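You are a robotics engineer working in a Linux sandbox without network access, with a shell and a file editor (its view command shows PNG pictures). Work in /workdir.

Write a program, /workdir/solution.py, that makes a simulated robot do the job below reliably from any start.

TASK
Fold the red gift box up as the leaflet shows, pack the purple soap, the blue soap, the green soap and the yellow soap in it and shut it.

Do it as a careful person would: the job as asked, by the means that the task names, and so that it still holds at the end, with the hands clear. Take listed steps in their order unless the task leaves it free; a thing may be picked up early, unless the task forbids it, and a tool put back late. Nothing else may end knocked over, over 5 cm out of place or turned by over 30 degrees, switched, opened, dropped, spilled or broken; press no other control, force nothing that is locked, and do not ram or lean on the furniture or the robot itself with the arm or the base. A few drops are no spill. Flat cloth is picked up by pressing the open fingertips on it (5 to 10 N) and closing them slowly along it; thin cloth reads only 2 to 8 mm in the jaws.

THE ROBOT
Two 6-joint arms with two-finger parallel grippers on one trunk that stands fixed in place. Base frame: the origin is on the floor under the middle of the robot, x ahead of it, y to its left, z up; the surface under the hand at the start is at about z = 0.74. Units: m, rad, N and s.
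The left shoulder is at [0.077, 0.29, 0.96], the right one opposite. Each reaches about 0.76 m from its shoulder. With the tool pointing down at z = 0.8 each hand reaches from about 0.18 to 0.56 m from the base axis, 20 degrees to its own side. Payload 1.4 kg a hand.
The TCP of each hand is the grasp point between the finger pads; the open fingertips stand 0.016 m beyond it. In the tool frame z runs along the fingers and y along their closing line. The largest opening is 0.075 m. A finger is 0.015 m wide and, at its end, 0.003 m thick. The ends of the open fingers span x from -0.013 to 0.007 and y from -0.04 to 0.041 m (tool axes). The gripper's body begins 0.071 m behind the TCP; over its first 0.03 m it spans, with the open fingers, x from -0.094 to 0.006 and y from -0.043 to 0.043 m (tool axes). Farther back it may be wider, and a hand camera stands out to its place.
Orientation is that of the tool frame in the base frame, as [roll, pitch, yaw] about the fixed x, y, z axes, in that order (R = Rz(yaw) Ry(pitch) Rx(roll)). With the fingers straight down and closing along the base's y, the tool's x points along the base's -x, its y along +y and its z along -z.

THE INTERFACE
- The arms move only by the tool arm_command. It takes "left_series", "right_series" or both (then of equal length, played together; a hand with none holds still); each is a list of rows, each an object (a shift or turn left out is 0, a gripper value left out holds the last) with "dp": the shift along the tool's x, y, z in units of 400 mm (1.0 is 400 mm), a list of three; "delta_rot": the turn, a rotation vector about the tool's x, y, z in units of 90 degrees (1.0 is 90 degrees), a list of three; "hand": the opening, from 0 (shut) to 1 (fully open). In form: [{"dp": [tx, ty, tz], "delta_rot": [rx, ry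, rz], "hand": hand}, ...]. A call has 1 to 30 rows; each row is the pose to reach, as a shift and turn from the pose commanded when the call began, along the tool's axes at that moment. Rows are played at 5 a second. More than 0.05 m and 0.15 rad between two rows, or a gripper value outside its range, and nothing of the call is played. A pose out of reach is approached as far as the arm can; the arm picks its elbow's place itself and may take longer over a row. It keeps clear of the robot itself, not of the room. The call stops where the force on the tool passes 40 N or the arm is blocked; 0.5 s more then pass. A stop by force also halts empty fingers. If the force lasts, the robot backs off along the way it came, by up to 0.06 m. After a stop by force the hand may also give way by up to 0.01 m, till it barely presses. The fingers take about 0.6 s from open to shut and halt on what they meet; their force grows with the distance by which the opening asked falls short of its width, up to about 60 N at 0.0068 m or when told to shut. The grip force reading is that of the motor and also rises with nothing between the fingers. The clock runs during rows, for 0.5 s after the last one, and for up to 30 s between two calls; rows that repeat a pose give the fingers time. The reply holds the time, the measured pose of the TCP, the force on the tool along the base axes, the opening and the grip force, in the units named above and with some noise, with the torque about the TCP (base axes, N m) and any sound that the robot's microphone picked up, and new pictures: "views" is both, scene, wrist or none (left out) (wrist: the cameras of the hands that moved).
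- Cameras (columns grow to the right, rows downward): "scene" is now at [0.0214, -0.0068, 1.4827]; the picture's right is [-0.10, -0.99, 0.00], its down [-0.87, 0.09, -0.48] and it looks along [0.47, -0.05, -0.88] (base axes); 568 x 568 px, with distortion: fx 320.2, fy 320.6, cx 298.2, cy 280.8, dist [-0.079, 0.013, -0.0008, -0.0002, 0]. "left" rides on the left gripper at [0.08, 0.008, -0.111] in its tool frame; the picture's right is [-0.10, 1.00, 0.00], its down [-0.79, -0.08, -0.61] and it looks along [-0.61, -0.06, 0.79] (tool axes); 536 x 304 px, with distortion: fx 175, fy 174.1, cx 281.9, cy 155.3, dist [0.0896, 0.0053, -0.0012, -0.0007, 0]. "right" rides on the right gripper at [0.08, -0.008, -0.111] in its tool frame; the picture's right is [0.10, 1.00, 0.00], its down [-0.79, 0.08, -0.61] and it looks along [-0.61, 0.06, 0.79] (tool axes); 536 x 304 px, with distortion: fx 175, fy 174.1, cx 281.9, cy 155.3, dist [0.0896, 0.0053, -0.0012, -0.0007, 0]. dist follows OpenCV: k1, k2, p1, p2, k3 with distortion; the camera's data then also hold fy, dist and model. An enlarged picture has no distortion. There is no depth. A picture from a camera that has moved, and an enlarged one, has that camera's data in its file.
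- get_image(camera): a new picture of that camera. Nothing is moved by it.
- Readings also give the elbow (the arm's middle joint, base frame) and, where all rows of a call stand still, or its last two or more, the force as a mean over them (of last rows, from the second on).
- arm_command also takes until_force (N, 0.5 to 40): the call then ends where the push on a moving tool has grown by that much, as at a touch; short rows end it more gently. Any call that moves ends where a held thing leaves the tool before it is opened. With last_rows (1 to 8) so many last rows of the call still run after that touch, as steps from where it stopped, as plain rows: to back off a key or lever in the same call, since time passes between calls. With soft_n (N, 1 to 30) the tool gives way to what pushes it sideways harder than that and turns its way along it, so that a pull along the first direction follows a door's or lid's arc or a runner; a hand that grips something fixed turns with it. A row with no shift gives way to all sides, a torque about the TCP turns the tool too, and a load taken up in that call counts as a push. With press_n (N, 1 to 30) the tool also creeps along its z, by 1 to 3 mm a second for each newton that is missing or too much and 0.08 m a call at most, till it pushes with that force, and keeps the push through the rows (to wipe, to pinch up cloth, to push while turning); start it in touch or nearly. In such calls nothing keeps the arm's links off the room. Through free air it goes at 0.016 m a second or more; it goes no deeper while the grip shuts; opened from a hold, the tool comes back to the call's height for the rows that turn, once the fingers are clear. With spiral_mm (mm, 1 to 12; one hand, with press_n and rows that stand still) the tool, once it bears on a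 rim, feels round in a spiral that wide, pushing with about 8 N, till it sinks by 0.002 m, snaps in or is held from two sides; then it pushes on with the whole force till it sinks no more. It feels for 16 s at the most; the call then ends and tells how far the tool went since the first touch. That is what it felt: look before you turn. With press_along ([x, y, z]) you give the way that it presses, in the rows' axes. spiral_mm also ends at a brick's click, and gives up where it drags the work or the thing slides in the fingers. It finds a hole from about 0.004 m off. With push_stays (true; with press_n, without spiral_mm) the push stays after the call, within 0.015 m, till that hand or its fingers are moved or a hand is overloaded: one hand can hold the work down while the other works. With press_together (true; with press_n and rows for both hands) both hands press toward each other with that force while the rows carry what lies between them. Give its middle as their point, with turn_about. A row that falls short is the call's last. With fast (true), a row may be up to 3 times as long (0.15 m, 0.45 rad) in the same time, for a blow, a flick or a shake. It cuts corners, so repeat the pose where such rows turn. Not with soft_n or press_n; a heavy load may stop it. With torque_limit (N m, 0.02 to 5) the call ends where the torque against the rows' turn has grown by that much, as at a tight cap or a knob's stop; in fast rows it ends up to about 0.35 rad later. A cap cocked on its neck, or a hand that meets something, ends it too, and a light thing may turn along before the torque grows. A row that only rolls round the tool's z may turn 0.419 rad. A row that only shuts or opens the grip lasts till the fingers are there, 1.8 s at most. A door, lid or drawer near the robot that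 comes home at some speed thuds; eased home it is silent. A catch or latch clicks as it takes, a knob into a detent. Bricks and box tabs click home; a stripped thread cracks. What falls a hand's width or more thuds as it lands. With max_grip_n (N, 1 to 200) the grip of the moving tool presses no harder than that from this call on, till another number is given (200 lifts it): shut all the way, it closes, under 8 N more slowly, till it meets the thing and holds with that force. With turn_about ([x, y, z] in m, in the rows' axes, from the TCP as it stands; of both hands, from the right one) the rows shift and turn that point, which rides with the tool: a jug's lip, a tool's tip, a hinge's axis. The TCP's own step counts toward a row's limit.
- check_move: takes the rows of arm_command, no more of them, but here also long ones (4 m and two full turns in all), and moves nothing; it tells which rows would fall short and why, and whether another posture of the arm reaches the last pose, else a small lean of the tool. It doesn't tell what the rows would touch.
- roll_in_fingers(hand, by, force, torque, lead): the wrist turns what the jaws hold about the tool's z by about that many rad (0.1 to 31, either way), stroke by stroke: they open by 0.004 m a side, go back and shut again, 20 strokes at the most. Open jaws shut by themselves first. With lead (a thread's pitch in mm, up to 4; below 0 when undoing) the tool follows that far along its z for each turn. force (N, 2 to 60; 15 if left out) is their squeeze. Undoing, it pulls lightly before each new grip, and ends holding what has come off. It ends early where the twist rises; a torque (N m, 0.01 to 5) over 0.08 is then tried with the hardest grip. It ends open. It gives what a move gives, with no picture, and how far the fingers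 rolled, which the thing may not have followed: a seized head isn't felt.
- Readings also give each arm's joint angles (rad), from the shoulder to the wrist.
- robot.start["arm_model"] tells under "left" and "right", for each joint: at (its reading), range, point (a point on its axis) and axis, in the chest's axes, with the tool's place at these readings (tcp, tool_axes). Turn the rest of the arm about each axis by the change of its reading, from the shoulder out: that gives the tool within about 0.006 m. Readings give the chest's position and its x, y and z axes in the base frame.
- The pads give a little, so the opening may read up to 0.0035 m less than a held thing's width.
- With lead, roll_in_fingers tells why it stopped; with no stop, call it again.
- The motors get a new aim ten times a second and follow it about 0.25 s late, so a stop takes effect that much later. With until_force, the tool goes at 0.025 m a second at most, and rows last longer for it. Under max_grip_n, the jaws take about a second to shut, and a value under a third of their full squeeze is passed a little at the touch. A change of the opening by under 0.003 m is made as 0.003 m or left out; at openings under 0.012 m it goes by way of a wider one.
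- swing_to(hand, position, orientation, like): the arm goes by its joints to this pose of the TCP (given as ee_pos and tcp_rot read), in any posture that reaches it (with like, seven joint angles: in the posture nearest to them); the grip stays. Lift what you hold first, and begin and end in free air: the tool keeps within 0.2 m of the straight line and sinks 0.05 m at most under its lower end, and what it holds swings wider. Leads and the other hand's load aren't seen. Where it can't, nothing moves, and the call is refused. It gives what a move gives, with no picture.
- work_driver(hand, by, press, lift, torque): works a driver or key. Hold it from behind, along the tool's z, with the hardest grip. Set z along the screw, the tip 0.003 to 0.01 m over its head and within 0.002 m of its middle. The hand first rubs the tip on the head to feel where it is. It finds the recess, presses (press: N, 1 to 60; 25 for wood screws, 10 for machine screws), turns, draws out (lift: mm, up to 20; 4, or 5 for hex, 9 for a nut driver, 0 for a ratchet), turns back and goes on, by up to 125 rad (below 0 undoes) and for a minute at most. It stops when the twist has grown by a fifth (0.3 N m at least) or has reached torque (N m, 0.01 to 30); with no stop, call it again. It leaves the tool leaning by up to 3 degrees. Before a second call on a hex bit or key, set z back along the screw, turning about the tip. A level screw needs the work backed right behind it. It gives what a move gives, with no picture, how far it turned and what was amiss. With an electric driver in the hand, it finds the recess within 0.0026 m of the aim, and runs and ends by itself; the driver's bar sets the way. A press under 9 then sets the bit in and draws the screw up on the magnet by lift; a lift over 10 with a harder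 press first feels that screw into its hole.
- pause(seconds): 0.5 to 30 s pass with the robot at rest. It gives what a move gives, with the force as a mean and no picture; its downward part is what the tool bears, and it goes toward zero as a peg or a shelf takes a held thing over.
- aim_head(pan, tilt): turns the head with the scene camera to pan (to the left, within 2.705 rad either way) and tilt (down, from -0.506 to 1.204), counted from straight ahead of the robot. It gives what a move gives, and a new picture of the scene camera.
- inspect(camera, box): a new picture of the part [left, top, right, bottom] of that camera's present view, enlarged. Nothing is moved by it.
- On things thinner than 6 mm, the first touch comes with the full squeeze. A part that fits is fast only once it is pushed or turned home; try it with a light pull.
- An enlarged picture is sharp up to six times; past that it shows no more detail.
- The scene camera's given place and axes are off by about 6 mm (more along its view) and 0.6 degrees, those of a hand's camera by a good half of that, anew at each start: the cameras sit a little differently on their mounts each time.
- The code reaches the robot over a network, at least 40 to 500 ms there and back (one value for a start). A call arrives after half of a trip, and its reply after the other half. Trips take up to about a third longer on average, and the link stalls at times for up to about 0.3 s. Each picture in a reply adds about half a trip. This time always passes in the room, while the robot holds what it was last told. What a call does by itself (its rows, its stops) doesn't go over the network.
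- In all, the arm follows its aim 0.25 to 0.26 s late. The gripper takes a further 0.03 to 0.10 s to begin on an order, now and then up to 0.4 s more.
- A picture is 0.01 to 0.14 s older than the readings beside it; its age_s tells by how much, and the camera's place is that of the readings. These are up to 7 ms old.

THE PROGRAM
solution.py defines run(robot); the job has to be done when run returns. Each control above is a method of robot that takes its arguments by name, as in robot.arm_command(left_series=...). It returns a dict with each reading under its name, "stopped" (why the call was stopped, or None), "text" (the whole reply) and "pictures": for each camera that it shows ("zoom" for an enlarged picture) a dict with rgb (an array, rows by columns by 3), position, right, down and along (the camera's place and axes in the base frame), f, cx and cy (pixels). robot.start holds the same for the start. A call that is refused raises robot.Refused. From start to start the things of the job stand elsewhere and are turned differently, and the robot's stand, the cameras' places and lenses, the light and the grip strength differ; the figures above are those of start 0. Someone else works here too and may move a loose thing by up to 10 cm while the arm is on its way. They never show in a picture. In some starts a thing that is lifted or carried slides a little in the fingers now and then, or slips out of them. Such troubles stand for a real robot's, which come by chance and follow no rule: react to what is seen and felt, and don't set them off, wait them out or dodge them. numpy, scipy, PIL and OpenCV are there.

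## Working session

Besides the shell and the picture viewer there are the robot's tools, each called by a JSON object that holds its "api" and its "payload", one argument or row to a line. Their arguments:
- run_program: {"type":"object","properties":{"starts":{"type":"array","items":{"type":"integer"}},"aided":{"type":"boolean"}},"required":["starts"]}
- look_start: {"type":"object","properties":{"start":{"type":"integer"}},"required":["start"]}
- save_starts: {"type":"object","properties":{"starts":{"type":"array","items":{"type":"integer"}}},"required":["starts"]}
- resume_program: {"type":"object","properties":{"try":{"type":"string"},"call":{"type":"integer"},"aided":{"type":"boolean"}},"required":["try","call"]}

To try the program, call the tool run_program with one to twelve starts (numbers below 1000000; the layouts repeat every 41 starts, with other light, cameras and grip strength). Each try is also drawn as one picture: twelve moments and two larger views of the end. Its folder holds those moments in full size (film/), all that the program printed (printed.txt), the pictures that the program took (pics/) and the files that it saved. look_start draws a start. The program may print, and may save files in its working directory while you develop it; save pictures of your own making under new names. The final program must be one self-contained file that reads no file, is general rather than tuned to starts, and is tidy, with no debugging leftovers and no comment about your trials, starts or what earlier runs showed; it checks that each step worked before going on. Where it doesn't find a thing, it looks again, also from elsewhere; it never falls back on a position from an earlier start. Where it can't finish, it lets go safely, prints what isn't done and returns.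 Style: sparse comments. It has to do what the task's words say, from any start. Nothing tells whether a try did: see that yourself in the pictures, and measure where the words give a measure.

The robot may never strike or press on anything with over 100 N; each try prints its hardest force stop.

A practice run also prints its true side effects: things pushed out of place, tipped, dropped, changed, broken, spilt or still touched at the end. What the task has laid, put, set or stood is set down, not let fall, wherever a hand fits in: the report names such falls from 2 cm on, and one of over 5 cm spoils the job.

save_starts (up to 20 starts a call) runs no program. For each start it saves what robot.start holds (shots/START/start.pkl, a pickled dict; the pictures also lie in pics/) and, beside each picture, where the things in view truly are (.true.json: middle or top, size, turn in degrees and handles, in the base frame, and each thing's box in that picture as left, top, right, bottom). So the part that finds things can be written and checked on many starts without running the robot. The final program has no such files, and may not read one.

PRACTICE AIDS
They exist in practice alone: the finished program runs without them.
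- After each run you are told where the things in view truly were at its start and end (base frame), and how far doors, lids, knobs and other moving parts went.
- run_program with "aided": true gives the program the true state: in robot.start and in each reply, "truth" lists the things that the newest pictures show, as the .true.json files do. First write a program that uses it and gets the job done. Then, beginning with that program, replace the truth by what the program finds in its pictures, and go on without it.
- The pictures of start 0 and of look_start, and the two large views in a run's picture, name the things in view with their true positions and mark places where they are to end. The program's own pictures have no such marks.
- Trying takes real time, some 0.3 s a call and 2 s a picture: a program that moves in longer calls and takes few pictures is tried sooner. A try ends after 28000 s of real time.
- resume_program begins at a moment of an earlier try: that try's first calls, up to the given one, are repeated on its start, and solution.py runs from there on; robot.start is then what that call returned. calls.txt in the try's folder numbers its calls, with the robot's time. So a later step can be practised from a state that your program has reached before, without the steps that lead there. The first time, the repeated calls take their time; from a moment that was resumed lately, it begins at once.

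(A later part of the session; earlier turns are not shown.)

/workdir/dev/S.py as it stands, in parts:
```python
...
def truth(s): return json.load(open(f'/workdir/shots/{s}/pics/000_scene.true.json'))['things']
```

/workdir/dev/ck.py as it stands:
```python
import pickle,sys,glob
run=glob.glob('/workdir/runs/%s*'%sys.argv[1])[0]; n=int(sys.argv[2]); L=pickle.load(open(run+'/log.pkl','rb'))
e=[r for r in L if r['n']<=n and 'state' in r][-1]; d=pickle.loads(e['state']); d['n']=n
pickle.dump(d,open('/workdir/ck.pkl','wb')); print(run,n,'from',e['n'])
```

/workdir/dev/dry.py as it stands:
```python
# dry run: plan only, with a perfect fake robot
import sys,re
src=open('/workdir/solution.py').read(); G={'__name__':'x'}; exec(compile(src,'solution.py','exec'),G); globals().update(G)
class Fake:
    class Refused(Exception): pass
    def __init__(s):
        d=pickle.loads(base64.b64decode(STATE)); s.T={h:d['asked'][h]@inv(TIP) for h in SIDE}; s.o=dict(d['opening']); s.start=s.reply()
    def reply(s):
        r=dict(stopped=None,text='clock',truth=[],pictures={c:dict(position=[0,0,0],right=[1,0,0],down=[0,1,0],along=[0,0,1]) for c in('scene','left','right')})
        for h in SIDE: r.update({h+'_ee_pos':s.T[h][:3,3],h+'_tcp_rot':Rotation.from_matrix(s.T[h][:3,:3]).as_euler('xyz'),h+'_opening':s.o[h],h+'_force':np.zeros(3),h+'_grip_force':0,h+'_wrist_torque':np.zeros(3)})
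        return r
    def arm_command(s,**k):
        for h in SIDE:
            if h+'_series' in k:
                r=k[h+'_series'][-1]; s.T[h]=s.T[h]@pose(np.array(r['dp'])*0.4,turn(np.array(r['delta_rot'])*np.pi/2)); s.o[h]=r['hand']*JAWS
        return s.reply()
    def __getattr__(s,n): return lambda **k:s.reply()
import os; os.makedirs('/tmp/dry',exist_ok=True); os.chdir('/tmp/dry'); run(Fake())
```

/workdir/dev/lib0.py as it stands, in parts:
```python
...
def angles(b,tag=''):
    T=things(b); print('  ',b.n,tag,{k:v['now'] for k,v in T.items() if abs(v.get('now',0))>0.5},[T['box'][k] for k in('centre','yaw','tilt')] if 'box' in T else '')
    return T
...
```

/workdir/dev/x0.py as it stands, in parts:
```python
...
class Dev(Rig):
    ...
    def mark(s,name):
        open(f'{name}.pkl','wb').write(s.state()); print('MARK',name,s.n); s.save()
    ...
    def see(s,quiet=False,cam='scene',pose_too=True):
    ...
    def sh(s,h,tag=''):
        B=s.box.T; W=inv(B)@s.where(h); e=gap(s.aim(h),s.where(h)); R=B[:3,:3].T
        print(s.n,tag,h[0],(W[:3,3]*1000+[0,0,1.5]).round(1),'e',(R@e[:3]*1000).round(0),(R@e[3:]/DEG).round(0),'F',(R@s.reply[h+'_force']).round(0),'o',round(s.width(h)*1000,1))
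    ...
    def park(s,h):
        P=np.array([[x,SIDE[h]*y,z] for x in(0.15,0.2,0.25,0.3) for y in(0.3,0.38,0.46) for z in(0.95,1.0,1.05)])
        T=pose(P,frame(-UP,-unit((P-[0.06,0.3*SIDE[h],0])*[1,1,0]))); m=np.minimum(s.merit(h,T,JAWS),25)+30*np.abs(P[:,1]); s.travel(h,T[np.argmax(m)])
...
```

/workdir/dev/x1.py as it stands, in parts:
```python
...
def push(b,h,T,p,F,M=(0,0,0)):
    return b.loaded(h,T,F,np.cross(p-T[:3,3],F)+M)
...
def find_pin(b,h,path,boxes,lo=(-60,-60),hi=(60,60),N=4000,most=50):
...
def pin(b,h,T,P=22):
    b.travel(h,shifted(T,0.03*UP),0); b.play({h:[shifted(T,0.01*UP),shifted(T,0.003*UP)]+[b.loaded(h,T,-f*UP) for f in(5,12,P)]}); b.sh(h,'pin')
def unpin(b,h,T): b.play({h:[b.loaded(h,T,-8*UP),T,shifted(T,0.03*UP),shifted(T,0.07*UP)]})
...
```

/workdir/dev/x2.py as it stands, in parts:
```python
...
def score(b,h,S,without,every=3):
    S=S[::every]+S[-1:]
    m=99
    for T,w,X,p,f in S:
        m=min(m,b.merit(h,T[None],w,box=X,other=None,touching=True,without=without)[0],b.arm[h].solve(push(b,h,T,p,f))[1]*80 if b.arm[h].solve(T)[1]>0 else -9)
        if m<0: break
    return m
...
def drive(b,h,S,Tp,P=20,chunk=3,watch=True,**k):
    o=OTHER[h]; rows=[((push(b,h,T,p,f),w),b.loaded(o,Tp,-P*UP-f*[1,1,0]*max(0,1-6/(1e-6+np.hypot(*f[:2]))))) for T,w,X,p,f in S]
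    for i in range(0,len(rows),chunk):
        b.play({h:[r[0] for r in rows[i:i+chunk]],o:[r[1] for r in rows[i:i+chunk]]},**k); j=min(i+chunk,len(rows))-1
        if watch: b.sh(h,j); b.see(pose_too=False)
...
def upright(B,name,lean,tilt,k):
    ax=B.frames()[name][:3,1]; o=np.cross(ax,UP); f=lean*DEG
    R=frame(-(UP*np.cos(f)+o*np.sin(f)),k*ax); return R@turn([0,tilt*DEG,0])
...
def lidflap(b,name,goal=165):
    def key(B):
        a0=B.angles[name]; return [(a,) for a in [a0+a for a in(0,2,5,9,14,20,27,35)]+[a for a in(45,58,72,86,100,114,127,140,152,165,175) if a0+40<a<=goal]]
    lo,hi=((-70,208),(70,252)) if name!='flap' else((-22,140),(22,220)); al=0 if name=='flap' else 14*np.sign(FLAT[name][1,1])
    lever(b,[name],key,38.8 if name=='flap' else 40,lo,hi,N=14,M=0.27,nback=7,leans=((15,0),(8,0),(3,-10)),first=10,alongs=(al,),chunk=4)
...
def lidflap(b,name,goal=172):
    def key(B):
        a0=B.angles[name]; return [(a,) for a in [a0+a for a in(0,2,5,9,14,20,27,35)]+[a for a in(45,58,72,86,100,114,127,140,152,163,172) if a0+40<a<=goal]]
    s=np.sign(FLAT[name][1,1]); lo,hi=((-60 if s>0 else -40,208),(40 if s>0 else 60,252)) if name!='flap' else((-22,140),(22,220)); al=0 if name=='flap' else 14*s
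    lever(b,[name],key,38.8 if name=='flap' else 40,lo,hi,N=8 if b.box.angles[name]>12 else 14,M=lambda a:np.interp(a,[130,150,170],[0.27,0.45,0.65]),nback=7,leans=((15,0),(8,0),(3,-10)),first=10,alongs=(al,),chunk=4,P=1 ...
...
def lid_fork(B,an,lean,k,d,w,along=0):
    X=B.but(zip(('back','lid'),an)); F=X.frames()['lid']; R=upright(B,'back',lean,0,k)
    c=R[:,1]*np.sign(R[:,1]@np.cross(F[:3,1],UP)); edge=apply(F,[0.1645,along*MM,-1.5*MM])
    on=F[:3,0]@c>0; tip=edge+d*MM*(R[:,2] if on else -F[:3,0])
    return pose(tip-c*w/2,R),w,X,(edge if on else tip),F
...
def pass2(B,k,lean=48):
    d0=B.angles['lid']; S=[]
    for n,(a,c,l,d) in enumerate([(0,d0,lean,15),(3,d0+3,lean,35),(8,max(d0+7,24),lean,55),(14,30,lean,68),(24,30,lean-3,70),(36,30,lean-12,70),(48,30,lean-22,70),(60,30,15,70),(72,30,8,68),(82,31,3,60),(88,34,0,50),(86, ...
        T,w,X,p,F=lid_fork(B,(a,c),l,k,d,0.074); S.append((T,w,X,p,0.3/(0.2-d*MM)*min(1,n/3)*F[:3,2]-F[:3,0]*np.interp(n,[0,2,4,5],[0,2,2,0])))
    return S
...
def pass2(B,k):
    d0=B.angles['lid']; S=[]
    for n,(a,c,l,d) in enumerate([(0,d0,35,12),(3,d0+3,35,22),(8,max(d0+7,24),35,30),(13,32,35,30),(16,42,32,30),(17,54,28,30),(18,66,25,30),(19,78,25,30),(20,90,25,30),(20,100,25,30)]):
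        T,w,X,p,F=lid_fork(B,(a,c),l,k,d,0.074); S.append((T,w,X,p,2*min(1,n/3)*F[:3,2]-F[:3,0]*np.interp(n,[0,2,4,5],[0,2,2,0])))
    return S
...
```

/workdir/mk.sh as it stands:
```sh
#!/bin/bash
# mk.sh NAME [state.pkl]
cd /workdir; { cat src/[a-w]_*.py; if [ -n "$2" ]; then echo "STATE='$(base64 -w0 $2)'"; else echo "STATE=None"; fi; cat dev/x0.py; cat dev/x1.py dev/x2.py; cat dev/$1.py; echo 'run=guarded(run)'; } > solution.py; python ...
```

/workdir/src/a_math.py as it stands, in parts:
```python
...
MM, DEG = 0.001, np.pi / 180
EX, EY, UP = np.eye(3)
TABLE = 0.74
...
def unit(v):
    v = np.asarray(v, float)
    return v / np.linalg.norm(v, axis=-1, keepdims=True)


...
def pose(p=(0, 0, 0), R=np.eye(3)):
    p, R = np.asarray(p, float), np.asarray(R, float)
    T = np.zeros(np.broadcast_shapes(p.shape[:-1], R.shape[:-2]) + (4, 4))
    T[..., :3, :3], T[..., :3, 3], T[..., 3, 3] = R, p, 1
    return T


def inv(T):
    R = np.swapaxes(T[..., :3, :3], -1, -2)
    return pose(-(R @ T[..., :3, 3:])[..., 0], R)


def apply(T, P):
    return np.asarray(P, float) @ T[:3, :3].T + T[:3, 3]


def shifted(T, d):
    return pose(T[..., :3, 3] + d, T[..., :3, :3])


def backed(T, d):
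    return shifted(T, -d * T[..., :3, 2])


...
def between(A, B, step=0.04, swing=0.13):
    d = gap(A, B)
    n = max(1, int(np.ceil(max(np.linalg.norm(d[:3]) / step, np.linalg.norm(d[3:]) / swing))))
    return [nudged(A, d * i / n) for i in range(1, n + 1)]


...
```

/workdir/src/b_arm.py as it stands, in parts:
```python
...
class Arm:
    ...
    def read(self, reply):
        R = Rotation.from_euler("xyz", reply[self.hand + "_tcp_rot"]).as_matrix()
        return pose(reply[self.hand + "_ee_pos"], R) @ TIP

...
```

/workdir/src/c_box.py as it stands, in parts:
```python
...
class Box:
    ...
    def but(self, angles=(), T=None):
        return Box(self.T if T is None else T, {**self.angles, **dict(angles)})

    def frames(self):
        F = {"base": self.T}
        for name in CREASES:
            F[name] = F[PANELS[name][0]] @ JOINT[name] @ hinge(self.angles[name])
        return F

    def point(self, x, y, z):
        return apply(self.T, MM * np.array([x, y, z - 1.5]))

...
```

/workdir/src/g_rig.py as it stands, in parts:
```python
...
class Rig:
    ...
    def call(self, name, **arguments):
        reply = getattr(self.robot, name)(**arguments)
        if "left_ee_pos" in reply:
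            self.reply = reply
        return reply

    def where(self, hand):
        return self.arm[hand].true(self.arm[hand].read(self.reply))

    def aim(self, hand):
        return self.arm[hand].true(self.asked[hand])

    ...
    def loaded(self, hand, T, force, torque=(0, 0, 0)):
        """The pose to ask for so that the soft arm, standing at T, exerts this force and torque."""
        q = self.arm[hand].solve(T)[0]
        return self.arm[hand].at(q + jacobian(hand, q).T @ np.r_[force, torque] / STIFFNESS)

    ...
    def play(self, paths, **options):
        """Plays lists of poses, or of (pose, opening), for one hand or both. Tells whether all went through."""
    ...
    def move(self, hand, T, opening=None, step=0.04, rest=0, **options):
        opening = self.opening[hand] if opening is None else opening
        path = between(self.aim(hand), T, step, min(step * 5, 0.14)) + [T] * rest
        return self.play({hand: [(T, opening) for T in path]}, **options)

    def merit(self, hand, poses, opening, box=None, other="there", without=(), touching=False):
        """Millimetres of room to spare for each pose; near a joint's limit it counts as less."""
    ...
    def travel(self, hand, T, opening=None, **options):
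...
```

```bash
cd /workdir && cat > dev/p13.py <<'E'
def see_back(b):
    b.see(quiet=True); L=b.truth.get('lid')
    if 'back wall' not in b.truth and L:
        z=L['centre'][2]-0.7415; l=b.box.angles['lid']*DEG; y=apply(inv(b.box.T),L['centre'])[1]-0.0865
        b.box.angles['back']=(np.arctan2(z,y)-np.arctan2(0.0816*np.sin(l),0.048+0.0816*np.cos(l)))/DEG
    print('    ',b.n,[round(float(b.box.angles[k])) for k in('back','lid','flap','wing+','wing-')],[b.truth['box'][k] for k in('centre','yaw','tilt')] if 'box' in b.truth else '')
def wedge(B,k,A):
    S=[]; a0=B.angles['back']
    for a in A:
        X=B.but({'back':a}); F=X.frames()['back']; lean=np.interp(a,[44,90],[57,45]); R=upright(B,'back',lean,0,k)
        c=apply(F,[0.0495,0,-1.5*MM]); zc=c[2]-TABLE
        if a<44: p=c-B.T[:3,1]*max(0,zc-0.006)/np.tan(44*DEG); p[2]=TABLE+0.004; n=unit(UP*0.7-B.T[:3,1]*0.7); arm=0.048*np.cos((44-a)*DEG)
        else: r=np.interp(a,[44,70],[20,34])*MM; p=apply(F,[r,0,-0.004]); n=F[:3,2]; arm=max(r,0.034)
        S.append((pose(p,R),0,X,p,n*0.3/arm*min(1,(a-a0)/(14 if a0<20 else 90-a0))))
    return S
def fork_shut(B,k):
    S=[]; X=B.but({'back':90}); p=apply(X.frames()['back'],[0.028,0,-0.003])
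    for lean,w in((48,0),(52,20),(54,40),(54,60),(52,72),(46,72),(40,72),(34,72),(28,72),(23,72),(19,72),(17,72)):
        R=upright(B,'back',lean,0,k); c=R[:,1]*np.sign(R[:,1]@UP); q=p+c*(w+3)*MM; d=apply(inv(B.T),q)-[0,0.0865,0.0495]
        lid=max(B.angles['lid'],90-np.arctan2(d[2],-d[1])/DEG) if w>50 else B.angles['lid']; Y=X.but({'lid':lid}); g=np.interp(lid,[B.angles['lid'],90],[0,5])
        f1=-B.T[:3,1]*7; f2=g*Y.frames()['lid'][:3,2]; T=pose(p+c*w*MM/2,R)
        S.append((T,w*MM,Y,T[:3,3],f1+f2,np.cross(p-T[:3,3],f1)+np.cross(q-T[:3,3],f2)))
    return S
def run(robot):
    b=Dev(robot); h='right'; o='left'; k=-1; W=['lid','flap','wing+','wing-','back']; see_back(b); B=b.box; b.room.soaps={}
    Tp=b.where(o); Y=B.T[:3,1]
    S=wedge(B,k,[B.angles['back'],12,17,24,32,40,48,58,68,78,86,92]); print([round(score(b,h,[s],W)) for s in S])
    T0=shifted(S[0][0],0.03*Y+0.008*UP); b.travel(h,shifted(T0,0.06*Y+0.02*UP),0); b.move(h,T0,step=0.02); b.move(h,shifted(S[0][0],0.008*Y),rest=1); b.sh(h,'in'); see_back(b)
    for j in range(0,len(S),2): drive(b,h,S[j:j+2],Tp,P=22,watch=False); b.sh(h,j); see_back(b)
    b.play({h:[S[-3][0],S[-5][0],shifted(S[-6][0],0.02*Y+0.005*UP),shifted(S[-6][0],0.04*Y+0.015*UP)],o:[b.loaded(o,Tp,-15*UP)]*4}); see_back(b); B=b.box
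    Tq=pose(B.point(10,-92,26),upright(B,'front',25,0,np.sign(Tp[:3,0]@B.frames()['front'][:3,1]))); print(b.merit(o,Tq[None],0,touching=True,other=None))
    unpin(b,o,Tp); b.travel(o,shifted(Tq,0.04*UP-0.02*Y)); b.move(o,shifted(Tq,-0.01*Y)); b.move(o,Tq,rest=1); see_back(b); b.mark('backstop')
    a0=b.box.angles['back']; S=wedge(b.box,k,np.linspace(max(a0,45),91,6))
    b.play({h:[push(b,h,s[0],s[3],s[4]) for s in S],o:[b.loaded(o,Tq,-s[4]*[1,1,0]) for s in S]}); see_back(b)
    S=fork_shut(b.box,k); print([round(s[2].angles['lid']) for s in S])
    for j in range(0,len(S),2):
        b.play({h:[(b.loaded(h,s[0],s[4],s[5]),s[1]) for s in S[j:j+2]],o:[b.loaded(o,Tq,-s[4]*[1,1,0]) for s in S[j:j+2]]}); b.sh(h,j); see_back(b)
    T=S[-1][0]; b.play({h:[b.loaded(h,T,S[-1][4]-4*UP,S[-1][5]*1.8)]*3}); see_back(b); b.mark('down')
    b.play({h:[T,shifted(T,0.01*Y+0.01*UP)],o:[Tq,Tq]}); see_back(b)
    b.play({h:[shifted(T,0.02*Y+0.05*UP)]*4,o:[shifted(Tq,-0.02*Y)]*4}); see_back(b)
E
python dev/ck.py 058 535 && ./mk.sh p13 ck.pkl && python dev/dry.py 2>&1 | tail -30 | cut -c1-160
```

```text
/workdir/runs/058_start26 535 from 535
545 4 r [-0.3 89.7 18.7] e [ 0.  0. -0.] [ 0.  0. -0.] F [0. 0. 0.] o 0.0
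     546 [8, 44, 97, 104, 106] 
547 6 r [-1.1 91.4 42.3] e [ 0.  0. -0.] [ 0.  0. -0.] F [0. 0. 0.] o 0.0
     548 [8, 44, 97, 104, 106] 
549 8 r [-3.1 83.1 50.3] e [0. 0. 0.] [ 0.  0. -0.] F [0. 0. 0.] o 0.0
     550 [8, 44, 97, 104, 106] 
551 10 r [-4.1 75.4 48.8] e [ 0.  0. -0.] [ 0. -0. -0.] F [0. 0. 0.] o 0.0
     552 [8, 44, 97, 104, 106] 
     554 [8, 44, 97, 104, 106] 
[11.379]
     559 [8, 44, 97, 104, 106] 
MARK backstop 559
     561 [8, 44, 97, 104, 106] 
[44, 44, 44, 49, 49, 57, 64, 71, 78, 83, 88, 90]
562 0 r [-2.3 74.5 47.5] e [ 0.  0. -0.] [ 0.  0. -0.] F [0. 0. 0.] o 20.0
     563 [8, 44, 97, 104, 106] 
564 2 r [-2.2 63.2 64.2] e [ 0. -0. -0.] [ 0.  0. -0.] F [0. 0. 0.] o 60.0
     565 [8, 44, 97, 104, 106] 
566 4 r [-3.7 52.4 66.8] e [ 0. -0. -0.] [ 0.  0. -0.] F [0. 0. 0.] o 72.0
     567 [8, 44, 97, 104, 106] 
568 6 r [-5.8 43.7 59.4] e [ 0. -0. -0.] [ 0.  0. -0.] F [0. 0. 0.] o 72.0
     569 [8, 44, 97, 104, 106] 
570 8 r [-7.  38.1 49.9] e [-0. -0. -0.] [ 0. -0. -0.] F [0. 0. 0.] o 72.0
     571 [8, 44, 97, 104, 106] 
572 10 r [-7.4 36.3 44.1] e [ 0. -0. -0.] [-0. -0. -0.] F [0. 0. 0.] o 72.0
     573 [8, 44, 97, 104, 106] 
     575 [8, 44, 97, 104, 106] 
MARK down 575
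     577 [8, 44, 97, 104, 106] 
     579 [8, 44, 97, 104, 106] 
```

{"api": "resume_program", "payload": {
  "try": "058_start26",
  "call": 535,
  "aided": true
}}

```text
start 26: the program ran to its end; ended at 1036 s after 44 calls; force stops 0; side effects: gift box lid is still touched; picture: runs/059_start26/film.png
truly, at the start (base frame, m): red gift box middle [0.345, 0.168, 0.741], turned 169.0 degrees; soap middle [0.288, 0.456, 0.75], turned -57.0 degrees; red gift box inside top [0.345, 0.166, 0.743], turned 169.0 degrees; soap middle [0.395, 0.471, 0.75], turned 144.0 degrees; soap middle [0.395, 0.575, 0.75], turned -58.0 degrees; soap middle [0.527, 0.494, 0.75], turned -169.0 degrees; red gift box back wall middle [0.325, 0.059, 0.741], turned to -0.0 degrees (shut 90.0, open 0.0); red gift box lid middle [0.305, -0.045, 0.741], turned to 0.0 degrees (shut 90.0, open 0.0); red gift box right back ear middle [0.211, 0.081, 0.741], turned to 0.0 degrees (shut 90.0, open 0.0); red gift box right lid wing middle [0.201, -0.028, 0.741], turned to 0.0 degrees (shut 90.0, open 0.0); red gift box left lid wing middle [0.408, -0.068, 0.741], turned to 0.0 degrees (shut 90.0, open 0.0); red gift box lid flap middle [0.286, -0.144, 0.741], turned to 0.0 degrees (shut 90.0, open 0.0); red gift box right side middle [0.231, 0.189, 0.741], turned to 0.0 degrees (shut 90.0, open 0.0); red gift box left back ear middle [0.438, 0.038, 0.741], turned to 0.0 degrees (shut 90.0, open 0.0); red gift box left side middle [0.459, 0.146, 0.741], turned to 0.0 degrees (shut 90.0, open 0.0); red gift box front wall middle [0.366, 0.276, 0.741], turned to -0.0 degrees (shut 90.0, open 0.0)
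truly, at the end (base frame, m): red gift box middle [0.343, 0.064, 0.741], turned 179.0 degrees; soap middle [0.304, 0.086, 0.753], turned -4.0 degrees; soap middle [0.381, 0.088, 0.753], turned -1.0 degrees; soap middle [0.302, 0.038, 0.753], turned -9.0 degrees; soap middle [0.382, 0.038, 0.753], turned -177.0 degrees; red gift box front wall middle [0.345, 0.15, 0.766], turned to 89.5 degrees (shut 90.0, open 0.0); red gift box wall top middle [0.345, 0.147, 0.79], turned to 81.7 degrees (shut 90.0, open 0.0); red gift box inner wall middle [0.345, 0.143, 0.767], turned to 97.4 degrees (shut 90.0, open 0.0); red gift box lid middle [0.342, 0.03, 0.842], turned to 59.7 degrees (shut 90.0, open 0.0); red gift box right front ear middle [0.282, 0.148, 0.766], turned to 89.6 degrees (shut 90.0, open 0.0); red gift box back wall middle [0.341, -0.027, 0.765], turned to 79.5 degrees (shut 90.0, open 0.0); red gift box right lid wing middle [0.257, 0.047, 0.83], turned to 94.8 degrees (shut 90.0, open 0.0); red gift box right back ear middle [0.276, -0.019, 0.766], turned to 88.8 degrees (shut 90.0, open 0.0); red gift box lid flap middle [0.344, 0.102, 0.879], turned to 97.6 degrees (shut 90.0, open 0.0); red gift box right side middle [0.251, 0.066, 0.766], turned to 89.1 degrees (shut 90.0, open 0.0); red gift box left side middle [0.435, 0.061, 0.766], turned to 89.1 degrees (shut 90.0, open 0.0)
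truly, parts that move: red gift box back wall turns from 90 (shut) to 0 (open) degrees: -0 at the start, -0 to 90.7 on the way, 79.5 at the end; red gift box lid turns from 90 (shut) to 0 (open) degrees: 0 at the start, 0 to 91.6 on the way, 59.7 at the end; red gift box right back ear turns from 90 (shut) to 0 (open) degrees: 0 at the start, 0 to 131.5 on the way, 88.8 at the end; red gift box right lid wing turns from 90 (shut) to 0 (open) degrees: 0 at the start, 0 to 104.1 on the way, 94.8 at the end; red gift box left lid wing turns from 90 (shut) to 0 (open) degrees: 0 at the start, 0 to 105.8 on the way, 98 at the end; red gift box lid flap turns from 90 (shut) to 0 (open) degrees: 0 at the start, 0 to 97.7 on the way, 97.6 at the end; red gift box right side turns from 90 (shut) to 0 (open) degrees: 0 at the start, 0 to 89.6 on the way, 89.1 at the end; red gift box left back ear turns from 90 (shut) to 0 (open) degrees: 0 at the start, 0 to 90.5 on the way, 90.5 at the end
     536 [8, 44, 97, 104, 106] [[0.341, 0.045, 0.741], 173.0, 0]
[7, 7, 7, 7, 7, 7, 19, 23, 21, 16, 12, 9]
539 in r [ -0.4 142.9   4.4] e [-0. -0.  0.] [-0. -0.  0.] F [0. 1. 2.] o 0.0
     540 [8, 47, 97, 95, 98] [[0.341, 0.045, 0.741], 173.0, 0]
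541 0 r [  0.7 131.9   5.1] e [ 1.  4. -4.] [ 1.  0. -0.] F [-1.  3. -4.] o 0.0
     542 [13, 45, 97, 95, 98] [[0.341, 0.045, 0.741], 173.0, 0]
543 2 r [  0.9 118.1   8.7] e [  1.   9. -11.] [ 3.  0. -1.] F [-2. 12.  0.] o 0.0
     544 [20, 43, 97, 95, 98] [[0.341, 0.054, 0.741], 175.0, 0]
545 4 r [ -0.2 110.4   4.1] e [ -1.  11. -15.] [ 4.  0. -2.] F [ 1. 16. -1.] o 0.0
     546 [22, 44, 97, 95, 98] [[0.341, 0.064, 0.741], 177.0, 0]
547 6 r [  2.3 123.5  18.9] e [ -1.  12. -23.] [ 6.  1. -2.] F [  1.   0. -13.] o 0.0
     548 [27, 44, 97, 95, 98] [[0.341, 0.064, 0.744], 177.0, 2]
549 8 r [  0.8 109.5  40.7] e [  0.   6. -10.] [ 2.  0. -1.] F [-1.  3. -3.] o 0.0
     550 [63, 44, 97, 95, 98] [[0.341, 0.064, 0.741], 177.0, 0]
551 10 r [ 0.7 99.5 44.5] e [ 2.  4. -4.] [ 1. -0. -0.] F [ 0.  4. -1.] o 0.0
     552 [76, 45, 97, 95, 98] [[0.341, 0.064, 0.741], 177.0, 0]
     554 [32, 46, 97, 95, 98] [[0.341, 0.064, 0.741], 177.0, 0]
[12.064]
     559 [32, 46, 97, 95, 98] [[0.34, 0.063, 0.741], 177.0, 0]
MARK backstop 559
     561 [90, 49, 97, 95, 98] [[0.342, 0.065, 0.741], 178.0, 0]
[49, 49, 49, 49, 49, 57, 64, 71, 78, 83, 88, 90]
562 0 r [ 0.5 84.  39.9] e [ 2. 10. -7.] [ 3. -1. -1.] F [-1. 12.  3.] o 19.6
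     563 [91, 60, 97, 95, 98] [[0.343, 0.07, 0.741], 179.0, 0]
564 2 r [ 2.  74.2 56.7] e [ 1.  6. -8.] [ 2. -1. -1.] F [-2.  4. -3.] o 59.8
     565 [91, 57, 97, 95, 98] [[0.343, 0.064, 0.741], 179.0, 0]
566 4 r [ 1.4 60.9 58. ] e [ 2. 10. -9.] [ 3. -0. -1.] F [ 2.  7. -1.] o 72.2
     567 [90, 56, 97, 95, 98] [[0.343, 0.064, 0.742], 179.0, 0]
568 6 r [ 1.1 56.  52.4] e [ 4. 13. -7.] [ 3. -1. -0.] F [3. 7. 2.] o 72.1
     569 [90, 68, 97, 95, 98] [[0.343, 0.064, 0.741], 179.0, 0]
570 8 r [ 1.  52.4 46.1] e [ 6. 15. -3.] [ 3. -1.  0.] F [ 3. 10.  5.] o 72.1
     571 [90, 79, 98, 95, 98] [[0.343, 0.064, 0.741], 179.0, 0]
572 10 r [ 0.9 51.1 41.1] e [ 6. 15. -2.] [ 3. -1.  0.] F [0. 6. 5.] o 72.1
     573 [90, 87, 98, 95, 98] [[0.343, 0.064, 0.741], 179.0, 0]
     575 [90, 89, 98, 95, 98] [[0.343, 0.064, 0.741], 179.0, 0]
MARK down 575
     577 [86, 84, 98, 95, 98] [[0.343, 0.063, 0.741], 179.0, 0]
     579 [80, 60, 98, 95, 98] [[0.343, 0.064, 0.741], 179.0, 0]
```

```bash
cd /workdir
sed -n '1,/^def run/p' dev/p13.py | head -n -1 >> dev/x2.py; cat > dev/p14.py <<'E'
def run(robot):
    b=Dev(robot); h='right'; o='left'; k=-1; see_back(b); B=b.box; b.room.soaps={}; Y=B.T[:3,1]
    Tq=pose(B.point(10,-92,26),b.aim(o)[:3,:3])
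    def away():
        T=b.aim(h); b.play({h:[shifted(T,0.04*Y+0.02*UP),(shifted(T,0.09*Y+0.03*UP),0),shifted(T,0.13*Y+0.03*UP),shifted(T,0.13*Y+0.03*UP)]}); see_back(b)
    away(); b.call('pause',seconds=20); see_back(b)
    for hold in(0,0,60):
        S=wedge(b.box,k,np.linspace(max(b.box.angles['back'],45),91,6)); b.move(h,shifted(S[0][0],0.03*Y),0); b.move(o,Tq,rest=1)
        b.play({h:[push(b,h,s[0],s[3],s[4]) for s in S],o:[b.loaded(o,Tq,-s[4]*[1,1,0]) for s in S]})
        S=fork_shut(b.box,k)
        b.play({h:[(b.loaded(h,s[0],s[4],s[5]),s[1]) for s in S],o:[b.loaded(o,Tq,-s[4]*[1,1,0]) for s in S]})
        T=S[-1][0]; b.play({h:[b.loaded(h,T,S[-1][4]-4*UP,S[-1][5]*1.8)]*3}); see_back(b)
        for i in range(hold//30): b.call('pause',seconds=30)
        b.play({h:[T,shifted(T,0.01*Y+0.01*UP),shifted(T,0.02*Y+0.05*UP)],o:[Tq,Tq,shifted(Tq,-0.02*Y)]}); away()
    b.call('pause',seconds=30); see_back(b)
E
python dev/ck.py 059 579 && ./mk.sh p14 ck.pkl && python dev/dry.py 2>&1 | tail -3 | cut -c1-160
```

```text
/workdir/runs/059_start26 579 from 579
     608 [80, 60, 98, 95, 98] 
     613 [80, 60, 98, 95, 98] 
     615 [80, 60, 98, 95, 98] 
```

{"api": "resume_program", "payload": {
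  "try": "059_start26",
  "call": 579,
  "aided": true
}}

```text
start 26: the program ran to its end; ended at 1200 s after 36 calls; force stops 0; side effects: gift box front is still touched; picture: runs/060_start26/film.png
truly, at the start (base frame, m): red gift box middle [0.345, 0.168, 0.741], turned 169.0 degrees; soap middle [0.288, 0.456, 0.75], turned -57.0 degrees; red gift box inside top [0.345, 0.166, 0.743], turned 169.0 degrees; soap middle [0.395, 0.471, 0.75], turned 144.0 degrees; soap middle [0.395, 0.575, 0.75], turned -58.0 degrees; soap middle [0.527, 0.494, 0.75], turned -169.0 degrees; red gift box back wall middle [0.325, 0.059, 0.741], turned to -0.0 degrees (shut 90.0, open 0.0); red gift box lid middle [0.305, -0.045, 0.741], turned to 0.0 degrees (shut 90.0, open 0.0); red gift box right back ear middle [0.211, 0.081, 0.741], turned to 0.0 degrees (shut 90.0, open 0.0); red gift box right lid wing middle [0.201, -0.028, 0.741], turned to 0.0 degrees (shut 90.0, open 0.0); red gift box left lid wing middle [0.408, -0.068, 0.741], turned to 0.0 degrees (shut 90.0, open 0.0); red gift box lid flap middle [0.286, -0.144, 0.741], turned to 0.0 degrees (shut 90.0, open 0.0); red gift box right side middle [0.231, 0.189, 0.741], turned to 0.0 degrees (shut 90.0, open 0.0); red gift box left back ear middle [0.438, 0.038, 0.741], turned to 0.0 degrees (shut 90.0, open 0.0); red gift box left side middle [0.459, 0.146, 0.741], turned to 0.0 degrees (shut 90.0, open 0.0); red gift box front wall middle [0.366, 0.276, 0.741], turned to -0.0 degrees (shut 90.0, open 0.0)
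truly, at the end (base frame, m): red gift box middle [0.339, 0.092, 0.741], turned 177.0 degrees; soap middle [0.303, 0.145, 0.753], turned -7.0 degrees; red gift box inside top [0.339, 0.09, 0.743], turned 177.0 degrees; soap middle [0.38, 0.145, 0.753], turned -1.0 degrees; soap middle [0.301, 0.1, 0.753], turned -7.0 degrees; soap middle [0.38, 0.101, 0.753], turned 179.0 degrees; red gift box front wall middle [0.343, 0.179, 0.766], turned to 89.5 degrees (shut 90.0, open 0.0); red gift box wall top middle [0.343, 0.176, 0.79], turned to 81.8 degrees (shut 90.0, open 0.0); red gift box inner wall middle [0.343, 0.172, 0.767], turned to 97.2 degrees (shut 90.0, open 0.0); red gift box right front ear middle [0.28, 0.178, 0.766], turned to 89.6 degrees (shut 90.0, open 0.0); red gift box lid middle [0.334, -0.022, 0.858], turned to 47.8 degrees (shut 90.0, open 0.0); red gift box right side middle [0.247, 0.096, 0.766], turned to 88.8 degrees (shut 90.0, open 0.0); red gift box lid flap middle [0.335, 0.003, 0.935], turned to 98.3 degrees (shut 90.0, open 0.0); red gift box left lid wing middle [0.419, -0.007, 0.859], turned to 97.8 degrees (shut 90.0, open 0.0); red gift box left side middle [0.431, 0.088, 0.766], turned to 88.8 degrees (shut 90.0, open 0.0); red gift box right lid wing middle [0.25, 0.001, 0.859], turned to 94.7 degrees (shut 90.0, open 0.0)
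truly, parts that move: red gift box back wall turns from 90 (shut) to 0 (open) degrees: -0 at the start, -0 to 91.4 on the way, 90.5 at the end; red gift box lid turns from 90 (shut) to 0 (open) degrees: 0 at the start, 0 to 88.9 on the way, 47.8 at the end; red gift box right back ear turns from 90 (shut) to 0 (open) degrees: 0 at the start, 0 to 114.2 on the way, 90 at the end; red gift box right lid wing turns from 90 (shut) to 0 (open) degrees: 0 at the start, 0 to 94.9 on the way, 94.7 at the end; red gift box left lid wing turns from 90 (shut) to 0 (open) degrees: 0 at the start, 0 to 98.1 on the way, 97.8 at the end; red gift box lid flap turns from 90 (shut) to 0 (open) degrees: 0 at the start, 0 to 115.4 on the way, 98.3 at the end; red gift box right side turns from 90 (shut) to 0 (open) degrees: 0 at the start, 0 to 89.5 on the way, 88.8 at the end; red gift box left back ear turns from 90 (shut) to 0 (open) degrees: 0 at the start, 0 to 114.1 on the way, 90 at the end
     580 [80, 60, 98, 95, 98] [[0.343, 0.064, 0.741], 179.0, 0]
     582 [50, 52, 98, 95, 98] [[0.343, 0.064, 0.741], 179.0, 0]
     584 [50, 52, 98, 95, 98] [[0.343, 0.064, 0.741], 179.0, 0]
     590 [91, 52, 98, 95, 98] [[0.338, 0.091, 0.741], 178.0, 0]
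     593 [52, 53, 98, 95, 98] [[0.341, 0.092, 0.741], 179.0, 0]
     599 [91, 50, 98, 95, 98] [[0.337, 0.101, 0.743], 177.0, 1]
     602 [47, 48, 98, 95, 98] [[0.34, 0.094, 0.741], 177.0, 0]
     608 [91, 50, 98, 95, 98] [[0.336, 0.1, 0.742], 177.0, 0]
     613 [46, 48, 98, 95, 98] [[0.339, 0.093, 0.741], 177.0, 0]
     615 [46, 48, 98, 95, 98] [[0.339, 0.092, 0.741], 177.0, 0]
```

```bash
cd /workdir
for r in 047 048 049 050 051; do echo == $r; head -3 runs/${r}_start26/calls.txt | cut -c1-200; grep -n "MARK\|FAILED" runs/${r}_start26/printed.txt; done; grep -v "pin\| in \| e \[" runs/051_start26/printed.txt | cut -c1-130 | awk 'NR%3==1' | head -40; cat dev/p10.py dev/p11.py
```

```text
== 047
1 2.5 s arm_command
2 6.2 s arm_command
3 6.8 s get_image
30:FAILED cut
== 048
1 2.5 s arm_command
2 6.2 s arm_command
3 6.8 s get_image
54:MARK wing+ 314
60:FAILED cut
== 049
1 2.5 s arm_command
2 6.2 s arm_command
3 6.8 s get_image
7:FAILED cut
== 050
1 2.5 s arm_command
2 6.2 s arm_command
3 6.8 s get_image
62:MARK wing- 392
120:FAILED cut
== 051
1 2.5 s arm_command
2 6.2 s arm_command
3 6.8 s get_image
15:MARK flap 444
29:MARK wing- 464
       423 flap 22 be+ 80 wing+ 95 be- 77 wing- 23 [[0.341, 0.117, 0.742], 172.0, 0] 
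       433 flap 123 be+ 80 wing+ 95 be- 77 wing- 23 [[0.341, 0.117, 0.742], 172.0, 0] 
       440 flap 98 be+ 80 wing+ 94 be- 77 wing- 23 [[0.341, 0.117, 0.742], 172.0, 0] 
[(18.0, np.float64(13.9), 'right', (-1, 15, 0, 0, np.float64(-14.0)))]
       455 flap 98 be+ 80 wing+ 94 be- 77 wing- 172 [[0.341, 0.116, 0.742], 172.0, 0] 
       464 flap 98 be+ 80 wing+ 94 be- 77 wing- 98 [[0.342, 0.116, 0.742], 172.0, 0] 
def run(robot):
    b=Dev(robot)
    front(b); b.mark('front')
    if b.box.angles['front']>25: roll(b); b.mark('rolled')
def run(robot):
    b=Dev(robot); b.see(); T,hf=b.room.leaflet[0]; T[1,3]=0.125; hf[1]=0.22; spots=[(37,-25),(-37,-25),(37,42),(-37,42)]
    for _ in range(8):
        out=soaps_now(b)
        if not out or not spots: break
        if pack(b,out[0],*spots[0]): spots.pop(0)
    b.see(); b.mark('packed'); shut(b)
```

```bash
cd /workdir && cat >> dev/x2.py <<'E'
def pass1(B,k,N=5,lean=30):
    S=[]
    for n,an in enumerate([(0,0)]*4+[(2,2),(5,5),(9,9),(13,14),(15,21),(16,29),(16,37),(17,45),(17,52)]):
        T,w,X,p,F=lid_fork(B,an,lean,k,0,0.066); f=0.25/0.18*min(1,sum(an)/14)*F[:3,2]-N*F[:3,0]
        if n<4: f=-UP*[5,5,5,2][n]-F[:3,0]*[0,0.5,1.1,1.1][n]*N
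        S.append((shifted(T,0.005*F[:3,0]*(n==0)),w,X,p,f))
    return S
def raise_back(b):
    h='right'; o='left'; k=-1; W=['lid','flap','wing+','wing-','back']; B=b.box; Y=B.T[:3,1]
    S=pass2(B.but({'lid':19}),k)[:-1]; V=wedge(B.but({'lid':44}),k,[8,12,17,24,32,40,48,58,68,78,86,92])
    Tp,mp=find_pin(b,o,[(s[0],s[1]) for s in S+V],[S[-1][2],V[-1][2]],(-15,0),(15,55),most=60); print('pin',mp,Tp[:3,2])
    pin(b,o,Tp,14); S=pass1(B,k); T0=shifted(S[0][0],0.003*Y); b.travel(h,shifted(T0,0.06*UP+0.03*Y),S[0][1])
    b.play({h:[shifted(T0,0.03*UP+0.02*Y),shifted(T0,0.012*UP+0.008*Y),shifted(T0,0.004*UP+0.003*Y),T0]})
    for j0,j1 in((1,9),(9,11),(11,13)): drive(b,h,S[j0:j1],Tp,P=14,chunk=30,watch=False); see_back(b)
    b.play({h:[s[0] for s in S[:-6:-1]]+[shifted(S[-5][0],0.04*Y+0.03*UP),shifted(S[-5][0],0.06*Y+0.06*UP)]}); see_back(b)
    S=pass2(b.box,k)[:-1]; T0=shifted(S[0][0],0.008*Y); b.travel(h,shifted(backed(T0,0.06),0.02*Y),S[0][1]); b.move(h,T0,step=0.02)
    for j in range(0,len(S),3): drive(b,h,S[j:j+3],Tp,P=14,watch=False); see_back(b)
    b.play({h:[s[0] for s in S[:3:-1]]+[shifted(S[4][0],0.03*Y+0.03*UP),shifted(S[4][0],0.04*Y+0.08*UP)]}); see_back(b); b.mark('upright')
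    S=wedge(b.box,k,[b.box.angles['back'],12,17,24,32,40,48,58,68,78,86,92])
    T0=shifted(S[0][0],0.03*Y+0.008*UP); b.travel(h,shifted(T0,0.06*Y+0.02*UP),0); b.move(h,T0,step=0.02); b.move(h,shifted(S[0][0],0.008*Y),rest=1); b.sh(h,'in'); see_back(b)
    for j in range(0,len(S),2): drive(b,h,S[j:j+2],Tp,P=24,watch=False); b.sh(h,j); see_back(b)
    b.play({h:[S[-3][0],S[-5][0],shifted(S[-6][0],0.02*Y+0.005*UP),shifted(S[-6][0],0.04*Y+0.015*UP)],o:[b.loaded(o,Tp,-15*UP)]*4}); see_back(b)
    unpin(b,o,Tp); b.mark('raised')
def wedge(B,k,A):
    S=[]; a0=B.angles['back']
    for a in A:
        X=B.but({'back':a}); F=X.frames()['back']; lean=np.interp(a,[44,90],[57,45]); R=upright(B,'back',lean,0,k)
        c=apply(F,[0.0495,0,-1.5*MM]); zc=c[2]-TABLE
        if a<44: d=min(8*MM,max(0,zc-0.006)); p=c-B.T[:3,1]*d-UP*(d+0.002); p[2]=max(p[2],TABLE+0.004); n=unit(UP-B.T[:3,1]*np.interp(a,[10,24,44],[1,0.5,1])); arm=0.048*(n@F[:3,2])
        else: r=np.interp(a,[44,70],[38,36])*MM; p=apply(F,[r,0,-0.004]); n=F[:3,2]; arm=r
        S.append((pose(p,R),0,X,p,n*(np.interp(a,[24,45],[0.45,0.28]) if a0<20 else 0.28)/arm*min(1,(a-a0)/(14 if a0<20 else 90-a0))))
    return S
E
cat > dev/p15.py <<'E'
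def run(robot):
    b=Dev(robot); b.see(); b.room.soaps={}; T,hf=b.room.leaflet[0]; T[1,3]=0.125; hf[1]=0.22
    lidflap(b,'flap',127); lidflap(b,'wing-'); b.mark('wings')
    h='right'; B=b.box; T=pose(B.point(0,190,3),upright(B,'back',0,0,-1)); D=np.array([0.01,-0.11,0]); pin(b,h,T,12); b.play({h:[b.loaded(h,X,-12*UP+6*unit(D)) for X in between(T,shifted(T,D),0.015)]}); unpin(b,h,shifted(T,D)); b.park(h)
    if not b.see(): b.box.T=shifted(b.box.T,D)
    raise_back(b)
E
python dev/ck.py 051 423 && ./mk.sh p15 ck.pkl && python dev/dry.py 2>&1 | grep -v " e \[" | tail -4 | cut -c1-160
```

```text
/workdir/runs/051_start26 423 from 423
     504 [0, 0, 22, 95, 23] 
     506 [0, 0, 22, 95, 23] 
     508 [0, 0, 22, 95, 23] 
MARK raised 509
```

{"api": "resume_program", "payload": {
  "try": "051_start26",
  "call": 423,
  "aided": true
}}

```text
start 26: the program ran to its end; ended at 859 s after 47 calls; force stops 0; side effects: gift box is still touched; picture: runs/061_start26/film.png
truly, at the start (base frame, m): red gift box middle [0.345, 0.168, 0.741], turned 169.0 degrees; soap middle [0.288, 0.456, 0.75], turned -57.0 degrees; red gift box inside top [0.345, 0.166, 0.743], turned 169.0 degrees; soap middle [0.395, 0.471, 0.75], turned 144.0 degrees; soap middle [0.395, 0.575, 0.75], turned -58.0 degrees; soap middle [0.527, 0.494, 0.75], turned -169.0 degrees; red gift box back wall middle [0.325, 0.059, 0.741], turned to -0.0 degrees (shut 90.0, open 0.0); red gift box lid middle [0.305, -0.045, 0.741], turned to 0.0 degrees (shut 90.0, open 0.0); red gift box right back ear middle [0.211, 0.081, 0.741], turned to 0.0 degrees (shut 90.0, open 0.0); red gift box right lid wing middle [0.201, -0.028, 0.741], turned to 0.0 degrees (shut 90.0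, open 0.0); red gift box left lid wing middle [0.408, -0.068, 0.741], turned to 0.0 degrees (shut 90.0, open 0.0); red gift box lid flap middle [0.286, -0.144, 0.741], turned to 0.0 degrees (shut 90.0, open 0.0); red gift box right side middle [0.231, 0.189, 0.741], turned to 0.0 degrees (shut 90.0, open 0.0); red gift box left back ear middle [0.438, 0.038, 0.741], turned to 0.0 degrees (shut 90.0, open 0.0); red gift box left side middle [0.459, 0.146, 0.741], turned to 0.0 degrees (shut 90.0, open 0.0); red gift box front wall middle [0.366, 0.276, 0.741], turned to -0.0 degrees (shut 90.0, open 0.0)
truly, at the end (base frame, m): red gift box middle [0.343, 0.023, 0.741], turned 173.0 degrees; soap middle [0.288, 0.456, 0.75], turned -57.0 degrees; soap middle [0.395, 0.471, 0.75], turned 144.0 degrees; soap middle [0.395, 0.575, 0.75], turned -58.0 degrees; soap middle [0.527, 0.494, 0.75], turned -169.0 degrees; red gift box right side middle [0.252, 0.034, 0.766], turned to 89.6 degrees (shut 90.0, open 0.0); red gift box right back ear middle [0.268, -0.057, 0.766], turned to 79.8 degrees (shut 90.0, open 0.0); red gift box back wall middle [0.33, -0.087, 0.741], turned to 0.0 degrees (shut 90.0, open 0.0); red gift box inner wall middle [0.352, 0.102, 0.766], turned to 94.0 degrees (shut 90.0, open 0.0); red gift box front wall middle [0.353, 0.109, 0.766], turned to 89.4 degrees (shut 90.0, open 0.0); red gift box wall top middle [0.353, 0.106, 0.79], turned to 85.1 degrees (shut 90.0, open 0.0); red gift box left back ear middle [0.397, -0.074, 0.766], turned to 77.1 degrees (shut 90.0, open 0.0); red gift box left side middle [0.434, 0.012, 0.766], turned to 88.9 degrees (shut 90.0, open 0.0); red gift box lid middle [0.317, -0.192, 0.741], turned to -0.0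 degrees (shut 90.0, open 0.0); red gift box right lid wing middle [0.232, -0.185, 0.76], turned to 94.5 degrees (shut 90.0, open 0.0); red gift box left lid wing middle [0.401, -0.205, 0.76], turned to 97.9 degrees (shut 90.0, open 0.0)
truly, parts that move: red gift box back wall turns from 90 (shut) to 0 (open) degrees: -0 at the start, -0.2 to -0 on the way, 0 at the end; red gift box lid turns from 90 (shut) to 0 (open) degrees: 0 at the start, 0 to 0.1 on the way, -0 at the end; red gift box right back ear turns from 90 (shut) to 0 (open) degrees: 0 at the start, 0 to 80 on the way, 79.8 at the end; red gift box right lid wing turns from 90 (shut) to 0 (open) degrees: 0 at the start, 0 to 94.6 on the way, 94.5 at the end; red gift box left lid wing turns from 90 (shut) to 0 (open) degrees: 0 at the start, 0 to 172 on the way, 97.9 at the end; red gift box lid flap turns from 90 (shut) to 0 (open) degrees: 0 at the start, 0 to 146.4 on the way, 77 at the end; red gift box right side turns from 90 (shut) to 0 (open) degrees: 0 at the start, 0 to 89.6 on the way, 89.6 at the end; red gift box left back ear turns from 90 (shut) to 0 (open) degrees: 0 at the start, 0 to 77.2 on the way, 77.1 at the end
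       424 flap 22 be+ 80 wing+ 95 be- 77 wing- 23 [[0.341, 0.117, 0.742], 172.0, 0] 
[(18.0, np.float64(20.2), 'right', (-1, 15, 0, 0, 0))]
427 pin l [ -0.5 155.7   1.6] e [-24.  19.  16.] [4. 6. 1.] F [-0. -0. 18.] o 0.0
429 in r [ -0.8 313.8   5.8] e [1. 0. 1.] [-0.  0.  0.] F [ 0. -0.  1.] o 49.8
430 8 r [ -2.9 292.3  21.3] e [ 5. 19. -6.] [ 5. -0.  0.] F [-2.  5.  1.] o 42.7
       431 flap 60 be+ 80 wing+ 95 be- 77 wing- 23 [[0.341, 0.117, 0.742], 172.0, 0] 
432 3 r [ -4.6 263.6  30.2] e [ 7. 17. -3.] [ 4. -1.  1.] F [2. 4. 1.] o 29.8
       433 flap 124 be+ 80 wing+ 95 be- 77 wing- 23 [[0.341, 0.117, 0.742], 172.0, 0] 
434 5 r [ -5.2 251.7  21.6] e [ 7. 14. -0.] [ 3. -1.  1.] F [3. 4. 2.] o 29.8
       435 flap 146 be+ 80 wing+ 95 be- 77 wing- 23 [[0.341, 0.117, 0.741], 172.0, 0] 
       438 flap 78 be+ 80 wing+ 94 be- 77 wing- 23 [[0.341, 0.117, 0.742], 172.0, 0] 
       442 flap 78 be+ 80 wing+ 94 be- 77 wing- 23 [[0.341, 0.116, 0.742], 172.0, 0] 
[(18.0, np.float64(16.3), 'right', (-1, 15, 0, 0, np.float64(-14.0)))]
445 pin l [ 22.1 210.5   0.3] e [-21.  12.  17.] [ 2.  6. -0.] F [ 3. -0. 18.] o 0.0
447 in r [-101.8  229.6    4.3] e [1. 2. 2.] [0. 0. 0.] F [-2. -2.  4.] o 49.5
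448 8 r [-86.2 229.5  16.1] e [-37.  -8. -11.] [-2.  9.  3.] F [-9. -1.  2.] o 42.8
       449 flap 78 be+ 80 wing+ 94 be- 77 wing- 42 [[0.342, 0.116, 0.742], 172.0, 0] 
450 3 r [-57.2 229.3  26.4] e [-29.  -9.  -7.] [-2.  7.  2.] F [-9. -2. -1.] o 30.1
       451 flap 78 be+ 80 wing+ 94 be- 77 wing- 114 [[0.342, 0.116, 0.742], 172.0, 0] 
452 7 r [-42.3 228.6   5. ] e [-10.   2.   3.] [1. 2. 1.] F [-5. -2.  3.] o 29.8
       453 flap 78 be+ 80 wing+ 94 be- 77 wing- 172 [[0.342, 0.116, 0.742], 172.0, 0] 
454 9 r [-45.3 229.4   1.7] e [12. 14. 11.] [ 4. -2. -1.] F [ 5. -1. 24.] o 29.1
       455 flap 78 be+ 80 wing+ 94 be- 77 wing- 172 [[0.342, 0.116, 0.742], 172.0, 0] 
       458 flap 78 be+ 80 wing+ 94 be- 77 wing- 98 [[0.342, 0.116, 0.742], 172.0, 0] 
       462 flap 78 be+ 80 wing+ 94 be- 77 wing- 98 [[0.342, 0.116, 0.742], 172.0, 0] 
MARK wings 462
464 pin r [ -0.2 190.4   0.5] e [ 4. -2.  4.] [-1. -1.  0.] F [ 1.  1. 10.] o 0.0
       468 flap 77 be+ 80 wing+ 94 be- 77 wing- 98 [[0.343, 0.023, 0.741], 173.0, 0] 
pin -19.758504389571517 [ 0.363 -0.49  -0.792]
  ! 470 left hand out of reach, approached as far as the arm can: row 4 (row 4: the arm would meet the robot's body; short by 0.007 m and 0.035 rad)
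FAILED cut
```

```bash
cd /workdir && python - <<'E'
s=open('dev/x2.py').read()
i=s.rindex('def raise_back'); t=s[i:].replace(",78,86,92]","]").replace("(-15,0),(15,55)","(-25,-50),(25,40)").replace("[S[-3][0],S[-5][0],shifted(S[-6][0],0.02*Y+0.005*UP),shifted(S[-6][0],0.04*Y+0.015*UP)]","[S[-2][0],S[-3][0],shifted(S[-4][0],0.02*Y+0.005*UP),shifted(S[-4][0],0.05*Y+0.015*UP)]")
open('dev/x2.py','w').write(s[:i]+t)
E
cat > dev/p16.py <<'E'
def run(robot):
    b=Dev(robot); b.see(); raise_back(b)
E
python dev/ck.py 061 468 && ./mk.sh p16 ck.pkl && python dev/dry.py 2>&1 | grep  "pin\|FAIL" | tail -4 | cut -c1-160
```

```text
/workdir/runs/061_start26 468 from 468
pin 15.88141376658151 [-0.2   -0.573 -0.795]
471 pin l [  5.7 -27.1  -6.2] e [-0.  0. -0.] [ 0. -0.  0.] F [0. 0. 0.] o 0.0
```

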